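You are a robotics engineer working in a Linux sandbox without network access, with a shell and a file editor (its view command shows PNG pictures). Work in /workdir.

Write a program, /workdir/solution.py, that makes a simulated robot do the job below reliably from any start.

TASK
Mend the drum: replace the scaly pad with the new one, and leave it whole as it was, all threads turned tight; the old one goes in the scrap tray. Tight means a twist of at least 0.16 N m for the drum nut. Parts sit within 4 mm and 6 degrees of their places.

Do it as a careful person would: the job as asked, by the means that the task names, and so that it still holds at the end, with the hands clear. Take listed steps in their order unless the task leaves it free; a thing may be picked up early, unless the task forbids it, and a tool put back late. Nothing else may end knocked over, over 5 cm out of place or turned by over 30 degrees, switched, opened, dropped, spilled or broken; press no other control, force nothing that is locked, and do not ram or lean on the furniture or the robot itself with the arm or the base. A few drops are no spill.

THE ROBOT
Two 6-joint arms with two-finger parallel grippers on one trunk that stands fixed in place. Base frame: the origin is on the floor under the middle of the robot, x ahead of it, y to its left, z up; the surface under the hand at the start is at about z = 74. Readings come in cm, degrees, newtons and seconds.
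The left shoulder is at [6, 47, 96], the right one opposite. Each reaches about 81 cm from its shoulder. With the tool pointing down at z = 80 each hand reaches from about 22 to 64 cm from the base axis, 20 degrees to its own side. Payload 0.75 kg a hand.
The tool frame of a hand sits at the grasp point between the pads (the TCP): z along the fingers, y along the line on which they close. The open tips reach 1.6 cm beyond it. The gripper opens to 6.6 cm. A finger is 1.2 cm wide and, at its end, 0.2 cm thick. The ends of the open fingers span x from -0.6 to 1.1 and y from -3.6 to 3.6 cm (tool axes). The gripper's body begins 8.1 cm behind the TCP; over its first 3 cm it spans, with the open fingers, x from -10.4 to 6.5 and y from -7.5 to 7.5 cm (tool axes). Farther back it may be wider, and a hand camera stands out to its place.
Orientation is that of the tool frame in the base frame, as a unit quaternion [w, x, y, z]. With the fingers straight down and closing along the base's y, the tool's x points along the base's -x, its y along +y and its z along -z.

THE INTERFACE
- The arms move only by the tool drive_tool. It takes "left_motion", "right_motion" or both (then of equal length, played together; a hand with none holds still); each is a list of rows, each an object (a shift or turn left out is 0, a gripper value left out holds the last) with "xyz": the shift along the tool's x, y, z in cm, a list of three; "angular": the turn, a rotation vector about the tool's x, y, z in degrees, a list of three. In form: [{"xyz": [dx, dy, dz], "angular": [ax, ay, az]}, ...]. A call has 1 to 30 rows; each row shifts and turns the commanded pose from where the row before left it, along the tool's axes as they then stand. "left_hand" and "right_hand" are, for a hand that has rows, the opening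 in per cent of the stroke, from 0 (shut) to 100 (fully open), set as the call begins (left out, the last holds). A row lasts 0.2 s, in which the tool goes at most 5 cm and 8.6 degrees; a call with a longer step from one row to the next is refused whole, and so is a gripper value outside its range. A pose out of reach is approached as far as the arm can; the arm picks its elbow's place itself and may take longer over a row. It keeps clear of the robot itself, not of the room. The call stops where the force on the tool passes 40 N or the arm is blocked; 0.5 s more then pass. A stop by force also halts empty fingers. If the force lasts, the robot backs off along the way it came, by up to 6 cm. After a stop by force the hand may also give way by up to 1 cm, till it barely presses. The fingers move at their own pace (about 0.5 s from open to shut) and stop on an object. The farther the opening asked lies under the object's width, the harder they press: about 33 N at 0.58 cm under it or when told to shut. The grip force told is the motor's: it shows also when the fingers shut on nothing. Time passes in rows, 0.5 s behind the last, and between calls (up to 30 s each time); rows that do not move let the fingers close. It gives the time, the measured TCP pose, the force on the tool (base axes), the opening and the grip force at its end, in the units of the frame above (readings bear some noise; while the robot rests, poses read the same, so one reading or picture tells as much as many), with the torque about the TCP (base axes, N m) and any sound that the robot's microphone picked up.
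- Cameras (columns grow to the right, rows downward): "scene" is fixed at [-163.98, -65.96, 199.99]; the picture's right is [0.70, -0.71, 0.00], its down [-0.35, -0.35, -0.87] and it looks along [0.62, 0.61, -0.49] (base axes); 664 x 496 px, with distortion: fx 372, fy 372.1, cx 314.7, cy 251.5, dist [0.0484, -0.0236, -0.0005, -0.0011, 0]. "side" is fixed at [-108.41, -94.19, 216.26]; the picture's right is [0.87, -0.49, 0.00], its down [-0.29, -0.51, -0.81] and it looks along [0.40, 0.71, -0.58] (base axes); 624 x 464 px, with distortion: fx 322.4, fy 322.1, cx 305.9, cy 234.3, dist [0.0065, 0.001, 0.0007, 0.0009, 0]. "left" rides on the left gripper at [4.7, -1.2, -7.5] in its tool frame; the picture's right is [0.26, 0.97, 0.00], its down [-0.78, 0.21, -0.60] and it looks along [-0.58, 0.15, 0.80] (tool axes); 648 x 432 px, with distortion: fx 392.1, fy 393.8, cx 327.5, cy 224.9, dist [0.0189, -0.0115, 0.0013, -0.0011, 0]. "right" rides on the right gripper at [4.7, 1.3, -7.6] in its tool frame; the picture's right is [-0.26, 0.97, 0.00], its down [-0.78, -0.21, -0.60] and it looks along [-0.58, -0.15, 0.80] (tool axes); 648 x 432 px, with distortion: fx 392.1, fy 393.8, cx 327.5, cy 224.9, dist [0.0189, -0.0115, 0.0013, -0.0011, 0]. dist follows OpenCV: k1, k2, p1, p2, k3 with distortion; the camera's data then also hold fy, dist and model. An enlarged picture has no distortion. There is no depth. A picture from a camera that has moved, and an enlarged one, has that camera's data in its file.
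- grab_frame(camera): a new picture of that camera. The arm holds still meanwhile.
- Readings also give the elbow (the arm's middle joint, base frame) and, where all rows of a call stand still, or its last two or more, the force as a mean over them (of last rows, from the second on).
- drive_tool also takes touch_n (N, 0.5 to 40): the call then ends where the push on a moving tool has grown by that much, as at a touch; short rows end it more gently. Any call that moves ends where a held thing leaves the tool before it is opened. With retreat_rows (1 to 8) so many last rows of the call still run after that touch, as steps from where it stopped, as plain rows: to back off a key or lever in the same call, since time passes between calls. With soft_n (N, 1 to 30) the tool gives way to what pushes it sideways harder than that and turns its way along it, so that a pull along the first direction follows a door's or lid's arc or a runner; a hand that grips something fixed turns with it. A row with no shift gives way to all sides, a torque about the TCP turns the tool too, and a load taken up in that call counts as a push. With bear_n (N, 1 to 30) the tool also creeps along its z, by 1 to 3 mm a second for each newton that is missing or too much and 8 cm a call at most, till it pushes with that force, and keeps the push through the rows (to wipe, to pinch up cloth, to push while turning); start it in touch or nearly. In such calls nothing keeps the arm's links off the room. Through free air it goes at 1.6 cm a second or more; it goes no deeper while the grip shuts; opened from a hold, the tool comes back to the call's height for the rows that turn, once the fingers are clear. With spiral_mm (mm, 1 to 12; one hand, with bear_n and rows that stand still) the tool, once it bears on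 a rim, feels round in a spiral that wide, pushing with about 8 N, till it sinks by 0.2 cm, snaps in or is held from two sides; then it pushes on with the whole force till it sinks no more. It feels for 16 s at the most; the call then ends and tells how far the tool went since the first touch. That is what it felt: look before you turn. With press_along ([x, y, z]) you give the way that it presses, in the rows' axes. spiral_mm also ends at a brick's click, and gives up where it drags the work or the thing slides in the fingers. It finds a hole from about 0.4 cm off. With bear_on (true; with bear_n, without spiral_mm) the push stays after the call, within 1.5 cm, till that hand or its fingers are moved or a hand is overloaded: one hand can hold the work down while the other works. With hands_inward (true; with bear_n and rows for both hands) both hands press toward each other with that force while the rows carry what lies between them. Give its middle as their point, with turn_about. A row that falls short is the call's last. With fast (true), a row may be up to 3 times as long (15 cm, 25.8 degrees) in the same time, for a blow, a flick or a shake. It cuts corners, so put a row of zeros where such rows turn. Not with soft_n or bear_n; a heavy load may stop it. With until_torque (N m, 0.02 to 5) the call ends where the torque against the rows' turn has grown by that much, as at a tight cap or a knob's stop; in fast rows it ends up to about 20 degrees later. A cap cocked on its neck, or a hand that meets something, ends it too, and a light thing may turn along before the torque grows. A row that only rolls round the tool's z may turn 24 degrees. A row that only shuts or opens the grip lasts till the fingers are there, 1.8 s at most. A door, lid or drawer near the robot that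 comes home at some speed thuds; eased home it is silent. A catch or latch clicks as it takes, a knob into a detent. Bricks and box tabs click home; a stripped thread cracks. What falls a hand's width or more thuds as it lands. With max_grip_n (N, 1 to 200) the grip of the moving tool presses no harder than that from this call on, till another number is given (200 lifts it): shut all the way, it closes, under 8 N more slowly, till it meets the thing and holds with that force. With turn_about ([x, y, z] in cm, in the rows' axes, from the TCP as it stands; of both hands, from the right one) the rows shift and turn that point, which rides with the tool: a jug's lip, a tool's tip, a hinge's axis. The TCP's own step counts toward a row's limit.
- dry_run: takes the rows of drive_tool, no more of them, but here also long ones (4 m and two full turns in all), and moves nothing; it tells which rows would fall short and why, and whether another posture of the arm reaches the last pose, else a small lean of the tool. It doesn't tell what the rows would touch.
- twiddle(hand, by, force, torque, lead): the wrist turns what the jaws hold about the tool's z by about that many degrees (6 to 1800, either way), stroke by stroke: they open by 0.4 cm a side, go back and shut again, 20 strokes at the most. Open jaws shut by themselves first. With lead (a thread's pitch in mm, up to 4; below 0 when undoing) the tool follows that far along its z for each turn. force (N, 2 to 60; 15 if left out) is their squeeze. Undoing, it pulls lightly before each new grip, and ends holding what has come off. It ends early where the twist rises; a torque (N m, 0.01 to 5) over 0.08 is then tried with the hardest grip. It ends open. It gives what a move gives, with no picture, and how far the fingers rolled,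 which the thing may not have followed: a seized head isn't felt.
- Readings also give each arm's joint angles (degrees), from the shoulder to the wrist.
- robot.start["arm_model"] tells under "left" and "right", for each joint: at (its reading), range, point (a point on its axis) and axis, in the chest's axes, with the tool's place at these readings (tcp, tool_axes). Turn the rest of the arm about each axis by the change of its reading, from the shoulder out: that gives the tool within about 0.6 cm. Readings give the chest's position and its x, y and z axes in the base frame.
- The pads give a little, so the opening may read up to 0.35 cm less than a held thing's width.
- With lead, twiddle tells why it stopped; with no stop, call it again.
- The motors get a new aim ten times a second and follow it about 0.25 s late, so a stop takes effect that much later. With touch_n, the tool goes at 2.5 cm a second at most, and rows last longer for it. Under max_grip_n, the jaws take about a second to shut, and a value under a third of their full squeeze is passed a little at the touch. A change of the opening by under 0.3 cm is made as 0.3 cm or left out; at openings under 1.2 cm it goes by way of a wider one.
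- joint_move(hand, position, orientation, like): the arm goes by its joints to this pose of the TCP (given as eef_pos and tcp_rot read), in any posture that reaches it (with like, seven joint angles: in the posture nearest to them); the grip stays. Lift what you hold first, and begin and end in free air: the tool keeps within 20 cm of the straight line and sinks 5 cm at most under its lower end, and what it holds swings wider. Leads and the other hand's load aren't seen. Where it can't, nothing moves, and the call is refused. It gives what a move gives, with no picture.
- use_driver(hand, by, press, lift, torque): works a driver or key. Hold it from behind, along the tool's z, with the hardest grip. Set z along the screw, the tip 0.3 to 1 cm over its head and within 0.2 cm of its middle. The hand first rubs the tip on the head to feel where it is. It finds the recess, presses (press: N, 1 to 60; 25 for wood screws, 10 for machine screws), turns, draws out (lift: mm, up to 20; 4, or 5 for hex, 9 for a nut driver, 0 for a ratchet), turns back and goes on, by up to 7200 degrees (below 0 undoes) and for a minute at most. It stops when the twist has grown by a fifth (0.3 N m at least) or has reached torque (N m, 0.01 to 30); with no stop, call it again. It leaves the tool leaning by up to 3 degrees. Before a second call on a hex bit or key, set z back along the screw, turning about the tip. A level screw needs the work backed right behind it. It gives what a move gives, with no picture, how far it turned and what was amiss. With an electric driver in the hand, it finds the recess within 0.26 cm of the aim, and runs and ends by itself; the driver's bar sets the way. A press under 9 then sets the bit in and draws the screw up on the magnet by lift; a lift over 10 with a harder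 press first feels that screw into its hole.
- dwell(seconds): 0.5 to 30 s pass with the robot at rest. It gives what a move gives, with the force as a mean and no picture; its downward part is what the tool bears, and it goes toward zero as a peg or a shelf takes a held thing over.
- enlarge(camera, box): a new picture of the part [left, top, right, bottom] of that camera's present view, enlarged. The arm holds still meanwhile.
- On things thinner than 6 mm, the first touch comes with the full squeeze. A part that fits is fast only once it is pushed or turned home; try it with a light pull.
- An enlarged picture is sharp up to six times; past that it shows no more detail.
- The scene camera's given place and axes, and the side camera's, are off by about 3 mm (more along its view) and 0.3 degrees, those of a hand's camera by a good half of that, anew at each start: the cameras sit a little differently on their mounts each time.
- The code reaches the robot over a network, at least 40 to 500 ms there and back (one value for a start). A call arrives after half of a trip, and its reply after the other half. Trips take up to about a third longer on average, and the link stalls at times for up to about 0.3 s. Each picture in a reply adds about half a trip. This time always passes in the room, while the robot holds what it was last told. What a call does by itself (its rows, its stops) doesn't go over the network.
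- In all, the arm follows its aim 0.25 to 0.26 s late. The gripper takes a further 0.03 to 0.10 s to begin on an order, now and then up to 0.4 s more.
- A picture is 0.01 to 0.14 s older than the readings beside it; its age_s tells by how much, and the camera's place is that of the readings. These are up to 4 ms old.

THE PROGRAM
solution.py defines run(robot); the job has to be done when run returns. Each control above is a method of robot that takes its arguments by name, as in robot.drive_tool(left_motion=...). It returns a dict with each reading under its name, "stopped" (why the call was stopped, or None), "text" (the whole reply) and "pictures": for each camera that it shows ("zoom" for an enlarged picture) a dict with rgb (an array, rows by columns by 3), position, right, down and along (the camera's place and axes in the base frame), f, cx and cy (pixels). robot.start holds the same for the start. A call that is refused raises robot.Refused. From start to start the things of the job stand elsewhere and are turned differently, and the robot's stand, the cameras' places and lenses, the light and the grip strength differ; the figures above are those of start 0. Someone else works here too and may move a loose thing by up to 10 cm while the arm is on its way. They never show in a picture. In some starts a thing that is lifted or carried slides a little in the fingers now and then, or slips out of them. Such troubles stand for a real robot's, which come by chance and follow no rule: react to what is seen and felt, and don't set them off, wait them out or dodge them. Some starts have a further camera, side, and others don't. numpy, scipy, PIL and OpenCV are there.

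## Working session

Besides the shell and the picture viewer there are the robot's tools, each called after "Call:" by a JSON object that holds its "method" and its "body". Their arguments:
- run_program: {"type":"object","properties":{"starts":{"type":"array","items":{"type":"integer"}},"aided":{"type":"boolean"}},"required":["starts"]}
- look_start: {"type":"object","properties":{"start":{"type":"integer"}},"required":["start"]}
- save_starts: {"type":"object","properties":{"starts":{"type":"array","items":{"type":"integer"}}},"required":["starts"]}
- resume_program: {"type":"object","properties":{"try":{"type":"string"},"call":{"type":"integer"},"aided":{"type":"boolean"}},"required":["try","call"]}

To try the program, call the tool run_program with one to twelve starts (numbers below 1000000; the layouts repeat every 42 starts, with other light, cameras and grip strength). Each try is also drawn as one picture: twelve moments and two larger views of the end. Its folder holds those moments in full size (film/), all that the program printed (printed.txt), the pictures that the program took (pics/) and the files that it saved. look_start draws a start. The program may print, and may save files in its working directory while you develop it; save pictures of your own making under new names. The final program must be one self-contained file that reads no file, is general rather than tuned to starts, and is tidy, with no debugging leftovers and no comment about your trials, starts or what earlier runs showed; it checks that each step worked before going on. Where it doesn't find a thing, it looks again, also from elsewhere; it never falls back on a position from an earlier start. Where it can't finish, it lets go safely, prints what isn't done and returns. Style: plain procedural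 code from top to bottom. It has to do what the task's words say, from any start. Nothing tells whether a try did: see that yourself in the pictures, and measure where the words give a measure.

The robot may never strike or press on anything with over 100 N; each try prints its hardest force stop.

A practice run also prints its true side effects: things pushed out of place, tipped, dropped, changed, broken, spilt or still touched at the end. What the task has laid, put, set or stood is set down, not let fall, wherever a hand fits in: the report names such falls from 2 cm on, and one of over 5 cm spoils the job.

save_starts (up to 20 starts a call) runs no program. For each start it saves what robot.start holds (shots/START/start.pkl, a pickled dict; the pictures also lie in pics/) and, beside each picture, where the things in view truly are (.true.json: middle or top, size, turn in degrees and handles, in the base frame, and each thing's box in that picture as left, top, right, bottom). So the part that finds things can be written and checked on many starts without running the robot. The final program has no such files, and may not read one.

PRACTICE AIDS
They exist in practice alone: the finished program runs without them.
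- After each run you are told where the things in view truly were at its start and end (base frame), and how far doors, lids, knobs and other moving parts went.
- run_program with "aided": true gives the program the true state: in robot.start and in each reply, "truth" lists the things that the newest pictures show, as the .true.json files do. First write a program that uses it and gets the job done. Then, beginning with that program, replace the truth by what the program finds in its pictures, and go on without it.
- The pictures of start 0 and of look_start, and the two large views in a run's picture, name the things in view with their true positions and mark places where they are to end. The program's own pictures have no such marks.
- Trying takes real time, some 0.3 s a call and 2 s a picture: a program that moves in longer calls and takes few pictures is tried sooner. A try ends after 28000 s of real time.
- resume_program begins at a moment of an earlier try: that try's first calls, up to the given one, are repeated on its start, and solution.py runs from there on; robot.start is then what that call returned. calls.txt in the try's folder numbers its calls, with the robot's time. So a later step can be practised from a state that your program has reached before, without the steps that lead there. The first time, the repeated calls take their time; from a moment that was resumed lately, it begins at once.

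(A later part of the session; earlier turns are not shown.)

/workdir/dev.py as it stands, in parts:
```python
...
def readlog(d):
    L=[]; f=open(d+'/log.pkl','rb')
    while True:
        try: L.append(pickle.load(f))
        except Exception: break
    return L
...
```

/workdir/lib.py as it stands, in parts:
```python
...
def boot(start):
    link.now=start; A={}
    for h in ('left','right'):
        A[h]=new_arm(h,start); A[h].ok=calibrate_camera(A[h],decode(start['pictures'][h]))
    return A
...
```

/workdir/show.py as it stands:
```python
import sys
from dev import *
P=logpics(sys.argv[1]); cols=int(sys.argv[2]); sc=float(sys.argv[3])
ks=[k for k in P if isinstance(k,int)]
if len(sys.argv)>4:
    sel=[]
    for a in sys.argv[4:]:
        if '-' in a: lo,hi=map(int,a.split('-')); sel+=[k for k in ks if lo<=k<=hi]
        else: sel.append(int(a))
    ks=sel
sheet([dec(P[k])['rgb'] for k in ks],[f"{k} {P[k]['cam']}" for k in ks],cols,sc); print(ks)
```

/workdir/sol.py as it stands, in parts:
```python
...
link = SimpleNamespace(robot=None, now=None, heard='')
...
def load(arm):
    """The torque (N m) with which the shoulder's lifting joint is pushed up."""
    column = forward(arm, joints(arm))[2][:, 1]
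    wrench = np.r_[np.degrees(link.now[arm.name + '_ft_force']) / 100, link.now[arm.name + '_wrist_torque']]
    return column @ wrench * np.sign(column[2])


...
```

```bash
cd /workdir; cat > nt.sh <<'E'
#!/bin/bash
# nt.sh RUN from to [all]
f=$(ls -d runs/$1* | head -1)/notes.txt
awk -v a=$2 -v b=$3 '$1>=a && $1<=b' $f | sed -e 's/\[1,1,0.50,2,2,10\]/D/; s/\[1,1,0.30,1,1,10\]/T/; s/\[0.30,0.08,0.30,0.70,1.20,10\],\[[^>]*\]\] ->/H ->/; s/  */ /g; s/\[ /[/g' | if [ -z "$4" ]; then grep -v " travel .*True\| > \|let_go\| grip .*,[1-9]"; else cat; fi | cut -c1-190
E
chmod +x nt.sh; ./nt.sh 028_start0 32 300
```

```text
 32 56.2 locate [_,end wheel,[41.45 -5.66 88.57],2.50,D,_] -> <[41.35 -5.68 88.59] t[0.1 0.1] seen 0.71 sup 0.86> (0) end wheel [41.5, -6.0, 90.0] t0
 32 56.2 see_drum -> [_,<[41.35 -5.68 88.59] t[0.1 0.1] seen 0.71 sup 0.86>] (2) 
 36 65.8 settle [left,[37.25 -3.06 92.13],M,0.25,0.40,3] -> True (1) miss [0.04 0.08 -0.11] [0.5 -0.1 -0.2]
 47 80.6 dive [left,2.00,4.40] -> False (11) [37.15 -3.03 91.32] load 5.4
 47 80.6 hold_down -> None (15) 
 49 83.5 settle [right,[41.38 -5.65 97.77],M,0.20,0.50,3] -> True (1) miss [-0.07 -0.06 0.01] [0.3 -0.1 -0. ]
 50 85.7 settle [right,[41.38 -5.65 96.27],M,0.08,0.12,8] -> True (1) miss [-0. 0.05 0.02] [-0.1 0.1 0.1]
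 51 87.5 grip [right,0] -> 1.56 (1) 
 51 87.5 pinch -> None (4) 
 56 92.8 !! ['heard: pop']
 58 97.1 settle [right,[41.36 -5.7 97.9 ],M,0.15,0.50,2] -> True (1) miss [-0.07 0.08 0.02] [0.2 0. 0. ]
 59 98.5 settle [right,[41.36 -5.7 98.65],M,0.15,0.50,2] -> True (0) miss [0.03 -0.04 0.05] [0. 0. -0.1]
 59 98.5 slide -> True (3) 
 61 99.8 refit [_,axle bush,[41.35 -5.74 99.27],M,H -> <[41.48 -5.63 99.19] t[2.3 1.9] seen 0.59 sup 0.84> (0) axle bush [41.5, -6.0, 100.3] t0
 61 99.8 see_held [right,_] -> True (0) [0.3 -0.03 2.32] [-13. -0.3]
 61 99.8 lift_off -> None (5) 
 68 110.2 ease [left,0.50] -> None (7) [36.89 -3.12 91.98] load -1.2
 71 116.8 pull_bush -> None (41) 
 74 123.9 refit [_,axle bush,[34.34 -57.66 78.25],M,H -> <[34.34 -57.66 78.22] t[1.1 -0.2] seen 0.59 sup 0.94> (0) axle bush [33.5, -57.9, 79.3] t4
 74 123.9 see_held [right,_] -> True (0) [0.3 -0.03 2.35] [-14.1 -0.3]
 84 138.6 dive [right,2.50] -> False (9) [32.78 -57.31 76.18] load 2.8
 86 141.3 ease [right] -> None (2) [32.81 -57.36 76.18] load 0.5
 88 144.9 set_down -> None (17) 
 91 152.1 locate [_,end wheel,[41.35 -5.68 88.59],2.50,D,_] -> <[41.32 -5.69 88.51] t[0.3 -0.2] seen 0.68 sup 0.77> (0) end wheel [41.5, -6.0, 90.0] t0
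 91 152.1 see_drum -> [_,<[41.32 -5.69 88.51] t[0.3 -0.2] seen 0.68 sup 0.77>] (3) 
 91 152.1 refit [_,drum nut,[41.32 -5.69 92.71],M,[0.04,0.04,0.30,0.30,0.30,10],[[-0. -0. -0.4],[0. 0. 0.4]]] -> <[41.34 -5.74 92.33] t[0. -0.] seen 1.00 sup 0.77> (0) drum nut [41.5, -6.0, 
 91 152.1 nut_height -> 92.41 (3) 
 94 158.6 roll [right,149.91] -> True (1) j5 149 twist 0.00 load 0.1 [41.53 -5.6 94.42]
 96 161.6 settle [right,[41.32 -5.69 94.03],M,0.12,0.20,6] -> True (2) miss [0.05 -0.05 -0.04] [-0.2 -0.2 -0.5]
 97 163.3 grip [right,0] -> 2.81 (1) 
 98 166.9 roll [right,-300,0.12] -> True (1) j5 -149 twist -0.08 load 0.2 [41.39 -5.6 94.21]
 100 172.6 roll [right,299.94] -> True (1) j5 149 twist -0.02 load 0.4 [41.47 -5.52 94.25]
 103 177.3 settle [right,[41.32 -5.69 94.13],M,0.12,0.20,6] -> True (3) miss [-0.06 -0.02 -0.19] [-0.3 0.1 0.1]
 104 179.1 grip [right,0] -> 2.89 (1) 
 105 182.6 roll [right,-300,0.12] -> True (1) j5 -150 twist -0.09 load -0.6 [41.27 -5.84 94.05]
 107 188.0 roll [right,300.92] -> True (1) j5 149 twist 0.01 load 0.0 [41.16 -5.88 93.9 ]
 113 197.6 settle [right,[41.32 -5.69 94.24],M,0.12,0.20,6] -> True (6) miss [-0.1 -0.01 -0.2 ] [0. 0.3 -0.2]
 114 199.3 grip [right,0] -> 2.70 (1) 
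 115 202.9 roll [right,-300,0.12] -> True (1) j5 -150 twist -0.05 load 0.4 [41.29 -5.76 93.99]
 117 208.2 roll [right,300.11] -> True (1) j5 149 twist 0.04 load -0.1 [41.2 -5.83 94.05]
 118 209.7 settle [right,[41.32 -5.69 94.34],M,0.12,0.20,6] -> True (1) miss [-0.07 0.03 -0.02] [0.2 0.1 -0.2]
 119 211.7 grip [right,0] -> 2.89 (1) 
 120 215.3 roll [right,-300,0.12] -> True (1) j5 -149 twist -0.05 load -0.4 [41.42 -5.63 94.54]
 122 220.6 roll [right,300.04] -> True (1) j5 149 twist 0.08 load -0.2 [41.45 -5.48 94.65]
 127 228.2 settle [right,[41.32 -5.69 94.44],M,0.12,0.20,6] -> True (5) miss [0.05 0.04 0.14] [0.2 -0.1 0.1]
 128 230.0 grip [right,0] -> 2.85 (1) 
 129 233.7 roll [right,-300,0.12] -> True (1) j5 -151 twist -0.07 load 0.9 [41.28 -5.63 94.56]
 131 239.0 roll [right,301.08] -> True (1) j5 149 twist 0.06 load -0.1 [41.25 -5.7 94.27]
 135 245.4 settle [right,[41.32 -5.69 94.55],M,0.12,0.20,6] -> True (4) miss [0.06 -0.01 -0.08] [-0.1 -0.2 -0.4]
 136 247.2 grip [right,0] -> 2.70 (1) 
 137 250.8 roll [right,-300,0.12] -> True (1) j5 -150 twist -0.06 load 1.8 [41.33 -5.61 94.56]
 139 256.1 roll [right,300.05] -> True (1) j5 149 twist 0.02 load 0.5 [41.41 -5.64 94.56]
 139 256.1 settle [right,[41.32 -5.69 94.65],M,0.12,0.20,6] -> True (0) miss [0.09 0.05 -0.09] [-0.1 -0.2 0. ]
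 140 257.8 grip [right,0] -> 2.89 (1) 
 141 261.5 roll [right,-300,0.12] -> True (1) j5 -150 twist -0.11 load 0.2 [41.42 -5.6 94.62]
 143 266.9 roll [right,300.25] -> True (1) j5 150 twist 0.04 load 0.7 [41.46 -5.6 94.58]
 144 268.5 settle [right,[41.32 -5.69 94.76],M,0.12,0.20,6] -> True (1) miss [0.03 0.04 0.17] [0. -0.2 -0.2]
 145 270.2 grip [right,0] -> 2.85 (1) 
 146 273.8 roll [right,-300,0.12] -> True (1) j5 -149 twist -0.01 load -0.7 [41.29 -5.7 95.27]
 148 279.1 roll [right,299.90] -> True (1) j5 149 twist 0.03 load 0.1 [41.24 -5.67 95.31]
 150 282.1 settle [right,[41.32 -5.69 94.81],M,0.12,0.20,6] -> True (2) miss [-0.05 -0.08 -0.15] [-0.6 0.4 -0.5]
 151 283.9 grip [right,0] -> 2.70 (1) 
 152 287.4 roll [right,-300,0.12] -> True (1) j5 -150 twist 0.00 load 0.1 [41.24 -5.68 94.71]
 155 293.0 roll [right,149.99] -> True (1) j5 -1 twist -0.02 load -0.9 [41.2 -5.71 94.55]
 159 296.9 locate [_,end wheel,[41.32 -5.69 88.51],2.50,D,_] -> <[41.41 -5.59 88.64] t[0.3 -0.3] seen 0.62 sup 0.78> (0) end wheel [41.5, -6.0, 90.0] t0
 159 296.9 see_drum -> [_,<[41.41 -5.59 88.64] t[0.3 -0.3] seen 0.62 sup 0.78>] (3) 
 159 296.9 refit [_,drum nut,[41.41 -5.59 92.84],M,[0.04,0.04,0.30,0.30,0.30,10],[[-0. -0. -0.4],[0. 0. 0.4]]] -> <[41.43 -5.66 93.15] t[-0.1 -0.2] seen 1.00 sup 0.80> (0) drum nut [41.5, -6
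 159 296.9 nut_height -> 93.11 (3) 
 159 296.9 unscrew -> 93.11 (71) 
 161 298.8 locate [_,end wheel,[41.41 -5.59 88.64],2.50,D,_] -> <[41.39 -5.57 88.61] t[0.2 -0.3] seen 0.62 sup 0.75> (0) end wheel [41.5, -6.0, 90.0] t0
 161 298.8 see_drum -> [_,<[41.39 -5.57 88.61] t[0.2 -0.3] seen 0.62 sup 0.75>] (2) 
 164 304.3 settle [right,[41.41 -5.54 96.69],M,0.20,0.50,3] -> True (2) miss [0.09 0.14 0.04] [0.2 -0.2 -0.3]
 172 316.9 settle [right,[41.41 -5.54 95.19],M,0.08,0.12,8] -> False (8) miss [0.12 0.13 0.26] [0.2 -0.4 -0.2]
 173 318.7 grip [right,0] -> 2.85 (1) 
 173 318.7 pinch -> None (12) 
 174 320.3 settle [right,[41.55 -5.39 96.56],M,0.15,0.50,2] -> True (0) miss [-0.07 0.05 -0.35] [0. 0.4 -0.1]
 176 323.4 settle [right,[41.55 -5.39 97.64],M,0.15,0.50,2] -> True (1) miss [-0.01 -0.01 0.09] [-0.1 0. 0.1]
 177 324.8 settle [right,[41.55 -5.39 98.73],M,0.15,0.50,2] -> True (0) miss [-0.07 -0.03 -0.3 ] [-0.1 0.2 -0.5]
 177 324.8 slide -> True (4) 
 179 325.9 refit [_,drum nut,[41.37 -5.51 99.22],M,H -> <[41.41 -5.5 99.19] t[1.8 1.5] seen 0.74 sup 0.86> (0) drum nut [41.4, -5.9, 100.0] t0
 179 325.9 see_held [right,_] -> True (0) [0.6 -0.02 2.29] [-12.8 -0.4]
 179 325.9 lift_off -> None (6) 
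 182 334.2 refit [_,drum nut,[34.5 -65.06 78.22],M,H -> <[34.48 -65.05 78.23] t[0.9 -0.4] seen 0.74 sup 0.87> (0) drum nut [33.6, -65.3, 79.0] t2
 182 334.2 see_held [right,_] -> True (0) [0.63 -0.02 2.27] [-13.4 -0.2]
 192 348.7 dive [right,2.50] -> False (9) [33.88 -64.85 76.2 ] load 2.5
 194 351.4 ease [right] -> None (2) [33.87 -64.95 76.22] load 0.1
 196 354.9 set_down -> None (17) 
 199 362.4 locate [_,end wheel,[41.39 -5.57 88.61],2.50,D,_] -> <[41.34 -5.63 88.59] t[0.1 0. ] seen 0.71 sup 0.90> (0) end wheel [41.4, -5.9, 90.0] t0
 199 362.4 see_drum -> [_,<[41.34 -5.63 88.59] t[0.1 0. ] seen 0.71 sup 0.90>] (3) 
 200 364.7 settle [right,[41.36 -5.6 94.86],M,0.20,0.50,3] -> True (0) miss [0.15 -0.13 -0.26] [-0.4 0.5 -0.4]
 203 369.1 settle [right,[41.36 -5.6 93.36],M,0.08,0.12,8] -> True (3) miss [-0.06 0.04 -0.03] [0.3 0.2 -0.3]
 204 370.9 grip [right,0] -> 2.09 (1) 
 204 370.9 pinch -> None (5) 
 205 372.4 settle [right,[41.33 -5.58 94.55],M,0.15,0.50,2] -> True (0) miss [0.09 -0.06 0.1 ] [-0. -0.3 -0.1]
 206 373.8 settle [right,[41.33 -5.58 95.82],M,0.15,0.50,2] -> True (0) miss [0.02 0.07 0.18] [-0.1 -0. 0.3]
 207 375.1 settle [right,[41.33 -5.58 97.08],M,0.15,0.50,2] -> True (0) miss [-0.07 -0.01 -0.26] [0.1 0.1 0.1]
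 208 376.8 settle [right,[41.33 -5.58 98.34],M,0.15,0.50,2] -> True (0) miss [0.03 -0.04 0.1 ] [0. -0.1 -0.5]
 208 376.8 slide -> True (4) 
 210 378.1 refit [_,thrust collar,[41.32 -5.63 99.13],M,H -> <[41.44 -5.53 99.1 ] t[1.2 1. ] seen 0.71 sup 0.92> (0) thrust collar [41.4, -6.0, 99.7] t0
 210 378.1 see_held [right,_] -> True (0) [0.22 -0.02 1.97] [-11.4 0.3]
 210 378.1 lift_off -> None (6) 
 213 385.5 refit [_,thrust collar,[36.44 -50.93 78.19],M,H -> <[36.42 -50.93 78.18] t[-0.4 0.3] seen 0.66 sup 0.91> (0) thrust collar [35.8, -51.2, 78.8] t2
 213 385.5 see_held [right,_] -> True (0) [0.25 -0.03 1.97] [-10.3 0.5]
 224 401.0 dive [right,2.50] -> False (10) [35.79 -51.18 75.86] load 2.7
 226 403.7 ease [right] -> None (2) [35.8 -51.16 75.87] load 0.2
 228 407.1 set_down -> None (18) 
 231 413.9 locate [_,end wheel,[41.34 -5.63 88.59],2.50,D,_] -> <[41.36 -5.6 88.58] t[0.2 -0.2] seen 0.70 sup 0.92> (0) end wheel [41.4, -5.9, 90.0] t0
 231 413.9 see_drum -> [_,<[41.36 -5.6 88.58] t[0.2 -0.2] seen 0.70 sup 0.92>] (3) 
 233 418.1 settle [right,[41.38 -5.57 93.4 ],M,0.20,0.50,3] -> True (1) miss [-0.03 -0.05 -0.35] [-0.2 0.3 -0. ]
 241 430.8 settle [right,[41.38 -5.57 91.9 ],M,0.08,0.12,8] -> False (8) miss [0.02 0.14 -0.03] [0.2 -0. -0.1]
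 242 432.5 grip [right,0] -> 2.32 (1) 
 242 432.5 pinch -> None (11) 
 243 434.0 settle [right,[41.41 -5.48 93.03],M,0.15,0.50,2] -> True (0) miss [-0.04 -0.06 -0.37] [-0.5 0.5 -0. ]
 244 435.6 settle [right,[41.41 -5.48 94.2 ],M,0.15,0.50,2] -> True (0) miss [0.07 -0.04 -0.05] [-0.1 -0.1 -0.1]
 245 436.9 settle [right,[41.41 -5.48 95.38],M,0.15,0.50,2] -> True (0) miss [-0.07 -0.01 -0.01] [0.1 -0. 0.2]
 246 438.3 settle [right,[41.41 -5.48 96.55],M,0.15,0.50,2] -> True (0) miss [0. 0.07 0.16] [0.1 -0.2 -0.6]
 247 439.6 settle [right,[41.41 -5.48 97.72],M,0.15,0.50,2] -> True (0) miss [-0.03 -0.05 -0.09] [-0. 0.2 0.4]
 248 440.9 settle [right,[41.41 -5.48 98.89],M,0.15,0.50,2] -> True (0) miss [0.07 -0.02 0.27] [0.2 -0.2 -0.1]
 248 440.9 slide -> True (6) 
 250 442.3 refit [_,end wheel,[41.31 -5.64 99. ],M,H -> <[41.39 -5.57 99.08] t[-0.2 -0.1] seen 0.54 sup 0.90> (0) end wheel [41.4, -6.0, 100.4] t0
 250 442.3 see_held [right,_] -> True (0) [0.62 -0.01 3.16] [-10.1 0. ]
 250 442.3 lift_off -> None (8) 
 253 449.8 refit [_,end wheel,[45.89 -59.06 77.87],M,H -> <[45.88 -59.06 77.87] t[0.3 -0.1] seen 0.54 sup 0.92> (0) end wheel [45.2, -59.5, 79.3] t0
 253 449.8 see_held [right,_] -> True (0) [0.62 -0.01 3.16] [-10.1 0.1]
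 262 463.0 dive [right,2.50] -> False (8) [45.52 -58.93 77.1 ] load 3.1
 265 467.1 ease [right] -> None (3) [45.51 -58.97 77.11] load 0.3
 267 470.6 set_down -> None (17) 
 271 477.4 find_tray -> [41.76 -32.2 75.6 ] (2) 
 273 480.6 locate [_,scaly pad,[41.36 -5.6 77.38],4,D,None] -> None (0) scaly pad [41.4, -6.0, 83.4] t0
 275 482.4 locate [_,scaly pad,[41.36 -5.6 77.38],4,D,None] -> None (0) scaly pad [41.4, -6.0, 83.4] t0
 277 484.3 locate [_,scaly pad,[41.36 -5.6 77.38],4,D,None] -> None (0) scaly pad [41.4, -6.0, 83.4] t0
 279 486.2 locate [_,scaly pad,[41.36 -5.6 77.38],4,D,None] -> None (0) scaly pad [41.4, -6.0, 83.4] t0
 281 488.2 locate [_,scaly pad,[41.36 -5.6 77.38],4,D,None] -> <[41.4 -5.49 77.38] t[0. -0.] seen 1.00 sup 0.88> (0) scaly pad [41.4, -6.0, 83.4] t0
 281 488.2 search -> <[41.4 -5.49 77.38] t[0. -0.] seen 1.00 sup 0.88> (10) 
 284 494.2 settle [right,[44.86 -9.45 92.46],M,0.30,0.60,2] -> True (1) miss [0.02 -0.01 0.05] [-0.1 -0.4 0. ]
 285 496.0 settle [right,[44.86 -9.45 88.96],M,0.10,0.15,6] -> True (0) miss [-0. 0.01 0.01] [0.3 -0.3 0.4]
 287 503.8 pinch_pad -> [[3.46 -3.96 11.59],M] (6) 
 289 507.6 settle [right,[44.86 -9.45 90.22],M,0.15,0.50,2] -> True (1) miss [-0.01 -0.04 0.48] [-0.3 -0.4 0.5]
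 290 508.9 settle [right,[44.86 -9.45 91.54],M,0.15,0.50,2] -> True (0) miss [0.02 0.02 -0.38] [0.1 0.2 -0.4]
 291 510.5 settle [right,[44.86 -9.45 92.86],M,0.15,0.50,2] -> True (0) miss [0.12 -0.04 0.07] [0.2 -0.1 -0.1]
 292 511.8 settle [right,[44.86 -9.45 94.18],M,0.15,0.50,2] -> True (0) miss [0.02 0.03 0.08] [-0.3 -0.1 -0.1]
 293 513.2 settle [right,[44.86 -9.45 95.5 ],M,0.15,0.50,2] -> True (0) miss [0.03 -0.09 0.13] [0.1 -0.3 0.3]
 294 514.5 settle [right,[44.86 -9.45 96.82],M,0.15,0.50,2] -> True (0) miss [0.1 -0.1 -0. ] [0.1 -0.1 -0.2]
 295 515.9 settle [right,[44.86 -9.45 98.14],M,0.15,0.50,2] -> True (0) miss [0.09 -0.04 -0.05] [-0. -0.1 -0.3]
 297 517.7 !! ['stopped in row 1 (right hand): the held thing left the tool; the commanded pose is now the measured one']
 297 518.5 x settle Lost('a part slipped out of the fingers')
 297 518.5 x slide Lost('a part slipped out of the fingers')
 297 518.5 x scrap_pad Lost('a part slipped out of the fingers')
```

```bash
cd /workdir; ./nt.sh 028_start3 32 160; python3 show.py runs/028_start0 4 .55 30-300
```

```text
 32 55.1 locate [_,end wheel,[42.17 4.38 88.64],2.50,D,_] -> <[42.02 4.36 88.59] t[-0. 0.1] seen 0.74 sup 0.82> (0) end wheel [41.5, 4.0, 90.0] t0
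 32 55.1 see_drum -> [_,<[42.02 4.36 88.59] t[-0. 0.1] seen 0.74 sup 0.82>] (2) 
 35 63.2 settle [right,[37.87 1.94 92.12],M,0.25,0.40,3] -> True (0) miss [0.03 -0.07 0.07] [0.3 -0.1 -0.1]
 43 73.9 dive [right,2.00,4.40] -> False (8) [38.14 2.17 91.37] load 4.7
 43 73.9 hold_down -> None (11) 
 44 75.2 settle [left,[42.04 4.33 97.77],M,0.20,0.50,3] -> True (0) miss [0.04 0.18 -0.22] [0.5 0.3 0. ]
 46 78.4 settle [left,[42.04 4.33 96.27],M,0.08,0.12,8] -> True (2) miss [-0.03 0.05 -0.11] [-0. 0.5 0.1]
 47 80.1 grip [left,0] -> 1.56 (1) 
 47 80.1 pinch -> None (4) 
 50 82.7 !! ['heard: pop']
 52 86.9 settle [left,[42.01 4.41 97.71],M,0.15,0.50,2] -> True (1) miss [0.02 -0.08 0.29] [-0.2 0. 0. ]
 53 88.0 settle [left,[42.01 4.41 98.52],M,0.15,0.50,2] -> True (0) miss [0.08 0.11 -0.08] [0.3 -0.2 0. ]
 53 88.0 slide -> True (3) 
 55 89.1 refit [_,axle bush,[42.04 4.5 99.06],M,H -> <[42.08 4.5 99.08] t[2.1 -1.6] seen 0.58 sup 0.67> (0) axle bush [41.5, 4.1, 100.1] t0
 55 89.1 see_held [left,_] -> True (0) [0.31 0.02 2.08] [-12.1 0.2]
 55 89.1 lift_off -> None (5) 
 61 97.9 ease [right,0.50] -> None (6) [38.28 2.13 91.82] load -1.6
 64 104.8 pull_bush -> None (34) 
 67 111.9 refit [_,axle bush,[37.25 56.52 78.3 ],M,H -> <[37.32 56.54 78.17] t[1.9 0.4] seen 0.59 sup 0.96> (0) axle bush [37.0, 56.1, 79.1] t2
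 67 111.9 see_held [left,_] -> True (0) [0.27 0.02 2.22] [-13.9 0.3]
 77 126.3 dive [left,2.50] -> False (9) [36.18 55.99 76.13] load 3.3
 80 130.4 ease [left] -> None (3) [36.21 55.87 76.14] load -0.3
 82 134.0 set_down -> None (18) 
 85 141.1 locate [_,end wheel,[42.02 4.36 88.59],2.50,D,_] -> <[41.97 4.41 88.58] t[0.3 0.3] seen 0.67 sup 0.76> (0) end wheel [41.4, 4.0, 90.0] t0
 85 141.1 see_drum -> [_,<[41.97 4.41 88.58] t[0.3 0.3] seen 0.67 sup 0.76>] (3) 
 85 141.1 refit [_,drum nut,[41.97 4.41 92.78],M,[0.04,0.04,0.30,0.30,0.30,10],[[-0. -0. -0.4],[0. 0. 0.4]]] -> <[41.95 4.5 92.49] t[-0.1 0.1] seen 1.00 sup 0.80> (0) drum nut [41.5, 4.0, 93
 85 141.1 nut_height -> 92.51 (3) 
 88 147.3 roll [left,149.28] -> True (1) j5 -148 twist 0.07 load -0.9 [41.97 4.16 94.67]
 89 148.8 settle [left,[41.97 4.41 94.19],M,0.12,0.20,6] -> True (1) miss [0.01 0.06 -0.15] [0.5 -0.1 -0.5]
 90 150.5 grip [left,0] -> 2.70 (1) 
 91 154.1 roll [left,-300,0.12] -> True (1) j5 151 twist -0.06 load 1.2 [41.9 4.46 94.14]
 92 156.4 settle [left,[41.97 4.41 94.3 ],M,0.12,0.20,6] -> True (0) miss [-0.02 0.05 -0.17] [0.5 -0.2 -0. ]
 93 158.1 grip [left,0] -> 2.69 (1) 
 94 158.1 !! ['left hand out of reach, approached as far as the arm can: row 2 (row 2: joint 6 at its end (1 is at the shoulder); short by 0.2 cm and 22.0 degrees)']
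 94 159.4 roll [left,-300,0.12] -> False (1) j5 175 twist -0.12 load 4.4 [41.99 4.47 94.12]
 96 161.2 !! ['left hand out of reach, approached as far as the arm can: row 1 (row 1: joint 6 at its end (1 is at the shoulder); short by 0.1 cm and 13.0 degrees)']
 96 162.3 roll [left,-25.25] -> False (1) j5 175 twist -0.04 load -0.4 [41.9 4.58 93.78]
 98 165.5 settle [left,[41.97 4.41 94.4 ],M,0.12,0.20,6] -> True (2) miss [-0.07 -0.03 0.05] [0.2 0.1 0.1]
 99 167.3 grip [left,0] -> 2.69 (1) 
 100 167.3 !! ['left hand out of reach, approached as far as the arm can: row 1 (row 1: joint 6 at its end (1 is at the shoulder); short by 0.2 cm and 23.0 degrees)']
 100 168.4 roll [left,-300,0.12] -> False (1) j5 175 twist -0.01 load -0.0 [42.01 4.42 94.38]
 102 170.2 !! ['left hand out of reach, approached as far as the arm can: row 1 (row 1: joint 6 at its end (1 is at the shoulder); short by 0.0 cm and 13.0 degrees)']
 102 171.3 roll [left,-25.36] -> False (1) j5 175 twist -0.01 load -0.7 [42. 4.67 94.4 ]
 108 180.8 settle [left,[41.97 4.41 94.5 ],M,0.12,0.20,6] -> True (6) miss [0.03 0.04 0.06] [-0. 0.1 -0.1]
 109 182.5 grip [left,0] -> 2.69 (1) 
 110 182.5 !! ['left hand out of reach, approached as far as the arm can: row 1 (row 1: joint 6 at its end (1 is at the shoulder); short by 0.1 cm and 23.0 degrees)']
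 110 183.6 roll [left,-300,0.12] -> False (1) j5 175 twist 0.06 load 1.4 [41.99 4.43 94.57]
 112 186.4 !! ['left hand out of reach, approached as far as the arm can: row 1 (row 1: joint 6 at its end (1 is at the shoulder); short by 0.4 cm and 12.0 degrees)']
 112 187.5 roll [left,-25.33] -> False (1) j5 175 twist 0.02 load 0.7 [42.02 4.4 94.55]
 112 187.5 settle [left,[41.97 4.41 94.61],M,0.12,0.20,6] -> True (0) miss [0.05 -0. -0.06] [-0.1 -0.1 -0. ]
 113 189.2 grip [left,0] -> 2.69 (1) 
 114 189.2 !! ['left hand out of reach, approached as far as the arm can: row 1 (row 1: joint 6 at its end (1 is at the shoulder); short by 0.1 cm and 23.0 degrees)']
 114 190.3 roll [left,-300,0.12] -> False (1) j5 175 twist -0.08 load 2.6 [42.02 4.45 94.58]
 116 192.0 !! ['left hand out of reach, approached as far as the arm can: row 1 (row 1: joint 6 at its end (1 is at the shoulder); short by 0.1 cm and 13.0 degrees)']
 116 193.2 roll [left,-25.29] -> False (1) j5 175 twist -0.02 load 1.1 [41.99 4.44 94.31]
 121 201.0 settle [left,[41.97 4.41 94.71],M,0.12,0.20,6] -> True (5) miss [-0.09 0.07 -0.19] [0.3 0.8 0. ]
 122 202.7 grip [left,0] -> 2.69 (1) 
 123 202.7 !! ['left hand out of reach, approached as far as the arm can: row 1 (row 1: joint 6 at its end (1 is at the shoulder); short by 0.1 cm and 23.0 degrees)']
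 123 203.8 roll [left,-300,0.12] -> False (1) j5 175 twist -0.01 load 3.1 [41.96 4.53 94.4 ]
 125 206.0 !! ['left hand out of reach, approached as far as the arm can: row 1 (row 1: joint 6 at its end (1 is at the shoulder); short by 0.3 cm and 12.0 degrees)']
 125 207.1 roll [left,-25.33] -> False (1) j5 175 twist 0.00 load 0.3 [41.95 4.47 94.4 ]
 129 213.3 settle [left,[41.97 4.41 94.82],M,0.12,0.20,6] -> True (4) miss [0.02 0.01 0.09] [-0.3 -0.1 -0.1]
 130 215.1 grip [left,0] -> 2.69 (1) 
 131 215.1 !! ['left hand out of reach, approached as far as the arm can: row 1 (row 1: joint 6 at its end (1 is at the shoulder); short by 0.1 cm and 23.0 degrees)']
 131 216.2 roll [left,-300,0.12] -> False (1) j5 175 twist 0.03 load 0.0 [41.92 4.48 94.93]
 133 218.0 !! ['left hand out of reach, approached as far as the arm can: row 1 (row 1: joint 6 at its end (1 is at the shoulder); short by 0.1 cm and 13.0 degrees)']
 133 219.1 roll [left,-25.33] -> False (1) j5 175 twist 0.06 load 0.3 [41.96 4.44 94.94]
 133 219.1 settle [left,[41.97 4.41 94.88],M,0.12,0.20,6] -> True (0) miss [-0. 0.03 0.06] [-0.3 -0.1 -0. ]
 134 220.9 grip [left,0] -> 2.69 (1) 
 135 220.9 !! ['left hand out of reach, approached as far as the arm can: row 1 (row 1: joint 6 at its end (1 is at the shoulder); short by 0.1 cm and 23.0 degrees)']
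 135 222.0 roll [left,-300,0.12] -> False (1) j5 175 twist -0.01 load 0.1 [41.93 4.4 94.97]
 138 225.2 !! ['left hand out of reach, approached as far as the arm can: row 1 (row 1: joint 6 at its end (1 is at the shoulder); short by 0.1 cm and 22.0 degrees)']
 138 226.4 roll [left,-175.32] -> False (1) j5 175 twist 0.02 load -0.3 [41.9 4.41 95.03]
 142 234.8 locate [_,end wheel,[41.97 4.41 88.58],2.50,D,_] -> <[42.08 4.29 88.59] t[-0. 0.3] seen 0.66 sup 0.73> (0) end wheel [41.5, 3.9, 90.0] t0
 142 234.8 see_drum -> [_,<[42.08 4.29 88.59] t[-0. 0.3] seen 0.66 sup 0.73>] (3) 
 142 234.8 refit [_,drum nut,[42.08 4.29 92.79],M,[0.04,0.04,0.30,0.30,0.30,10],[[-0. -0. -0.4],[0. 0. 0.4]]] -> <[42.03 4.36 92.59] t[-0.2 0.1] seen 1.00 sup 0.72> (0) drum nut [41.5, 4.0, 
 142 234.8 nut_height -> 92.60 (3) 
 144 236.7 locate [_,end wheel,[42.08 4.29 88.59],2.50,D,_] -> <[42.12 4.29 88.6 ] t[-0. 0.3] seen 0.64 sup 0.74> (0) end wheel [41.5, 3.9, 90.0] t0
 144 236.7 see_drum -> [_,<[42.12 4.29 88.6 ] t[-0. 0.3] seen 0.64 sup 0.74>] (2) 
 144 236.7 refit [_,drum nut,[42.12 4.29 92.8 ],M,[0.04,0.04,0.30,0.30,0.30,10],[[-0. -0. -0.4],[0. 0. 0.4]]] -> <[42.08 4.37 92.59] t[-0.2 0.1] seen 1.00 sup 0.73> (0) drum nut [41.5, 4.0, 
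 144 236.7 nut_height -> 92.59 (2) 
 147 242.6 roll [left,148.62] -> True (1) j5 -146 twist 0.03 load -1.3 [42.26 4.1 94.61]
 150 247.0 settle [left,[42.12 4.29 94.29],M,0.12,0.20,6] -> True (3) miss [0.05 -0.02 0.13] [-0.1 -0.1 -0.4]
 151 248.8 grip [left,0] -> 2.74 (1) 
 152 252.3 roll [left,-300,0.12] -> True (1) j5 152 twist -0.06 load 0.2 [42.13 4.31 94.54]
 153 254.1 settle [left,[42.12 4.29 94.39],M,0.12,0.20,6] -> True (0) miss [0.02 -0. 0.15] [-0.3 -0. -0. ]
 154 255.7 grip [left,0] -> 2.70 (1) 
 155 255.7 !! ['left hand out of reach, approached as far as the arm can: row 2 (row 2: joint 6 at its end (1 is at the shoulder); short by 0.2 cm and 24.0 degrees)']
 155 257.0 roll [left,-300,0.12] -> False (1) j5 175 twist -0.09 load 0.2 [42.14 4.31 94.57]
 157 258.7 !! ['left hand out of reach, approached as far as the arm can: row 1 (row 1: joint 6 at its end (1 is at the shoulder); short by 0.1 cm and 12.0 degrees)']
 157 259.8 roll [left,-25.10] -> False (1) j5 175 twist -0.02 load 0.1 [42.17 4.34 94.6 ]
 157 259.8 settle [left,[42.12 4.29 94.49],M,0.12,0.20,6] -> True (0) miss [0.04 0.04 0.11] [-0.3 -0. -0. ]
 158 261.5 grip [left,0] -> 2.70 (1) 
 159 261.5 !! ['left hand out of reach, approached as far as the arm can: row 1 (row 1: joint 6 at its end (1 is at the shoulder); short by 0.1 cm and 23.0 degrees)']
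 159 262.9 roll [left,-300,0.12] -> False (1) j5 175 twist 0.02 load 1.7 [42.16 4.32 94.6 ]
[30, 32, 61, 74, 91, 159, 161, 179, 182, 199, 210, 213, 231, 250, 253, 271, 273, 275, 277, 279, 281]
```

View /workdir/tmp/m.png

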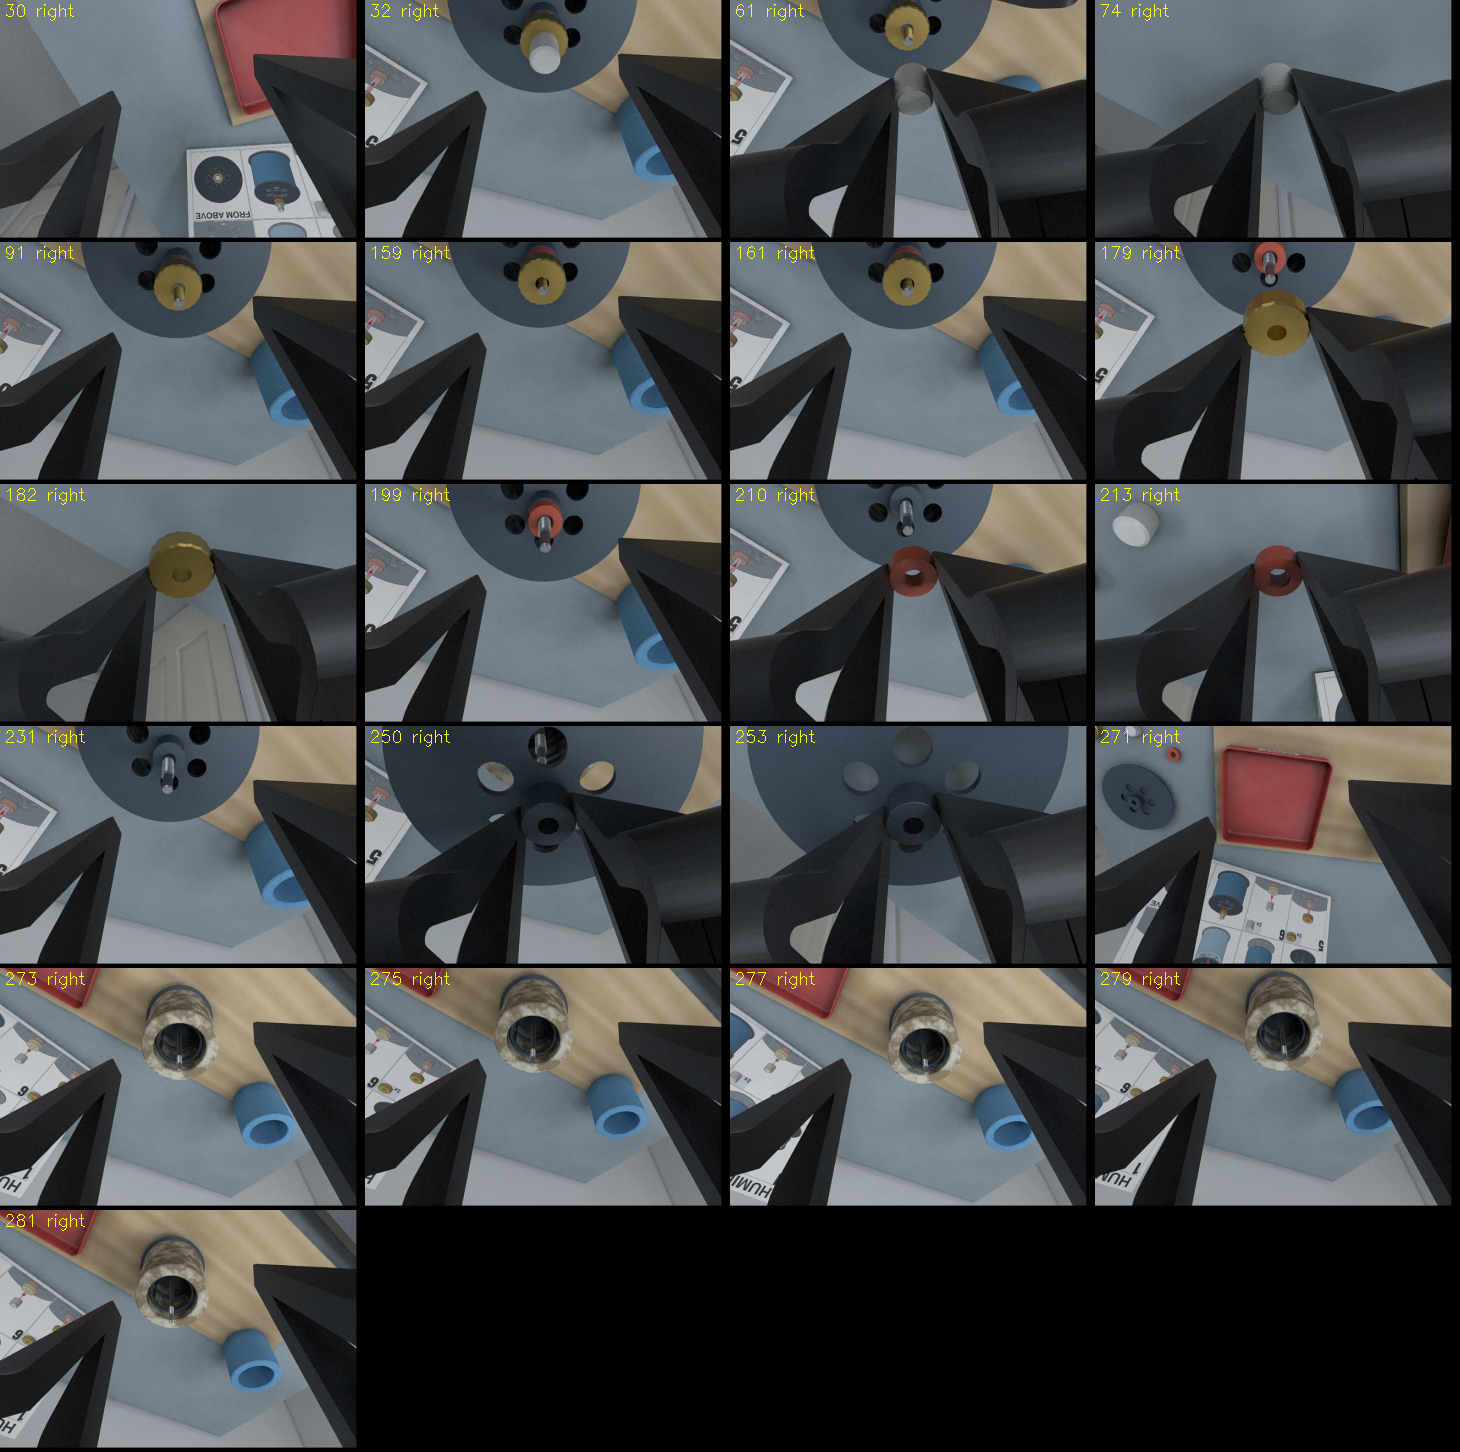

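```bash
cd /workdir; cat > t9.py <<'E'
from lib import *
L=readlog('runs/028_start0'); A=boot(L[0][3])
for n,name,k,r in L:
    if n>=285 and 'left_eef_pos' in r:
        link.now=r; print(n,r['clock'],r['right_eef_pos'],r['right_opening'],r['right_grip_force'],round(load(A['right']),1))
print(L[-1][3]['text'])
for h in A: print(A[h].axes, A[h].limits, A[h].frame)
E
python3 t9.py; cat runs/015_start1/printed.txt | grep -v "fine\|err" | cut -c1-150
```

```text
285 496.0 [45.37, -10.71, 88.81] 3.99 0.1 0.7
286 502.3 [45.21, -10.59, 88.74] 2.39 25.9 1.3
287 503.8 [45.22, -10.56, 88.74] 2.39 26.0 2.5
288 505.5 [44.73, -10.63, 88.96] 2.36 24.9 -4.1
289 507.6 [45.33, -10.74, 90.55] 1.86 16.5 -2.9
290 508.9 [45.34, -10.67, 91.01] 1.86 15.3 -3.6
291 510.5 [45.41, -10.69, 92.78] 1.86 15.8 -2.6
292 511.8 [45.28, -10.61, 94.11] 1.86 16.0 -2.6
293 513.2 [45.27, -10.69, 95.49] 1.86 15.6 -2.8
294 514.5 [45.31, -10.69, 96.67] 1.86 15.4 -2.6
295 515.9 [45.28, -10.62, 97.95] 1.86 15.8 -2.3
296 517.7 [44.98, -10.4, 99.67] 1.63 5.8 -1.4
297 518.5 [44.99, -10.28, 99.78] 1.33 32.2 -1.4
clock: 518.5
left_eef_pos: [36.73, 35.25, 109.5]
left_tcp_rot: [0.003, 0.201, 0.979, -0.038]
left_ft_force: [0.3, -0.9, 0.5]
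left_wrist_torque: [0.03, 0.0, 0.02]
left_opening: 6.61
left_grip_force: 0.0
left_joint angles: [18.3, -6.1, 0.0, 90.5, 4.3, 94.8, -4.6]
left_elbow: [8.6, 46.08, 126.51]
right_eef_pos: [44.99, -10.28, 99.78]
right_tcp_rot: [0.223, -0.342, 0.905, 0.118]
right_ft_force: [-1.0, -1.2, -2.8]
right_wrist_torque: [0.0, -0.04, 0.07]
right_opening: 1.33
right_grip_force: 32.2
right_joint angles: [42.1, 16.8, 0.0, 84.3, 4.2, 49.9, -1.2]
right_elbow: [16.7, -37.39, 123.03]
right joints allow a turn about the tool's z of: [170.0, -170.0]
chest position: [0.0, 0.01, 96.0]
chest axes: [[1.0, 0.0, 0.0], [0.0, 1.0, 0.0], [0.0, 0.0, 1.0]]
stopped in row 1 (right hand): the held thing left the tool; the commanded pose is now the measured one
[[ 0.    0.   -1.  ]
 [ 0.87  0.49  0.  ]
 [ 0.87  0.49  0.  ]
 [-0.47  0.85 -0.21]
 [ 0.87  0.49 -0.  ]
 [ 0.01 -0.02  1.  ]] [[-175.  175.]
 [-104.   70.]
 [   2.  178.]
 [-175.  175.]
 [-105.  126.]
 [-175.  175.]] [[-1.    0.01 -0.01]
 [ 0.    1.    0.02]
 [ 0.01  0.02 -1.  ]]
[[ 0.    0.    1.  ]
 [-0.77  0.64  0.  ]
 [-0.77  0.64  0.  ]
 [ 0.64  0.76  0.1 ]
 [-0.77  0.64  0.  ]
 [-0.01 -0.01 -1.  ]] [[-175.  175.]
 [-104.   70.]
 [   2.  178.]
 [-175.  175.]
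 [-105.  126.]
 [-175.  175.]] [[-1.   -0.   -0.01]
 [-0.    1.   -0.01]
 [ 0.01 -0.01 -1.  ]]
12 grip 1.92 1.9 [39.33 15.08 86.41] []
13 rel left [39.02 15.52 88.23] [0.7, -0.2, -3.3] 1.84 []
1.5 1.72 1.5
    [('new pad', [35.4, 12.4, 83.2], 1, -89.0)]
17 grip 1.72 0.6 [39.08 15.45 88.5 ] []
3 1.72 1.1
    [('new pad', [35.5, 12.4, 83.3], 1, -89.0)]
21 grip 1.6 3.2 [39.12 15.37 88.62] []
6 1.44 6.0
    [('new pad', [35.7, 12.3, 83.4], 1, -88.0)]
25 grip 1.2 13.2 [39.24 15.28 88.7 ] []
15 1.04 12.8
    [('new pad', [35.8, 12.1, 83.4], 1, -87.0)]
31 grip 3.96 0.1 [39.41 15.13 86.59] []
32 rel left [39.25 15.49 91.1 ] [0.6, -0.2, -1.8] 3.96 []
41 grip 1.76 2.3 [40.25 15.31 86.34] []
42 rel left [39.87 15.77 88.02] [0.6, 0.5, -3.6] 1.76 []
1.5 1.68 1.7
    [('new pad', [36.7, 12.6, 83.2], 1, -84.0)]
46 grip 1.64 1.8 [39.88 15.71 88.22] []
3 1.64 0.9
    [('new pad', [36.8, 12.5, 83.3], 1, -84.0)]
50 grip 1.56 4.3 [39.93 15.61 88.36] []
6 1.44 3.1
    [('new pad', [36.8, 12.4, 83.4], 1, -84.0)]
54 grip 1.16 12.7 [40.06 15.54 88.5 ] []
15 0.92 12.9
    [('new pad', [37.0, 12.4, 83.4], 1, -84.0)]
61 grip 3.92 0.1 [40.29 15.39 86.53] []
62 rel left [40.02 15.79 91.14] [-1.3, 0.0, -2.7] 3.92 []
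```

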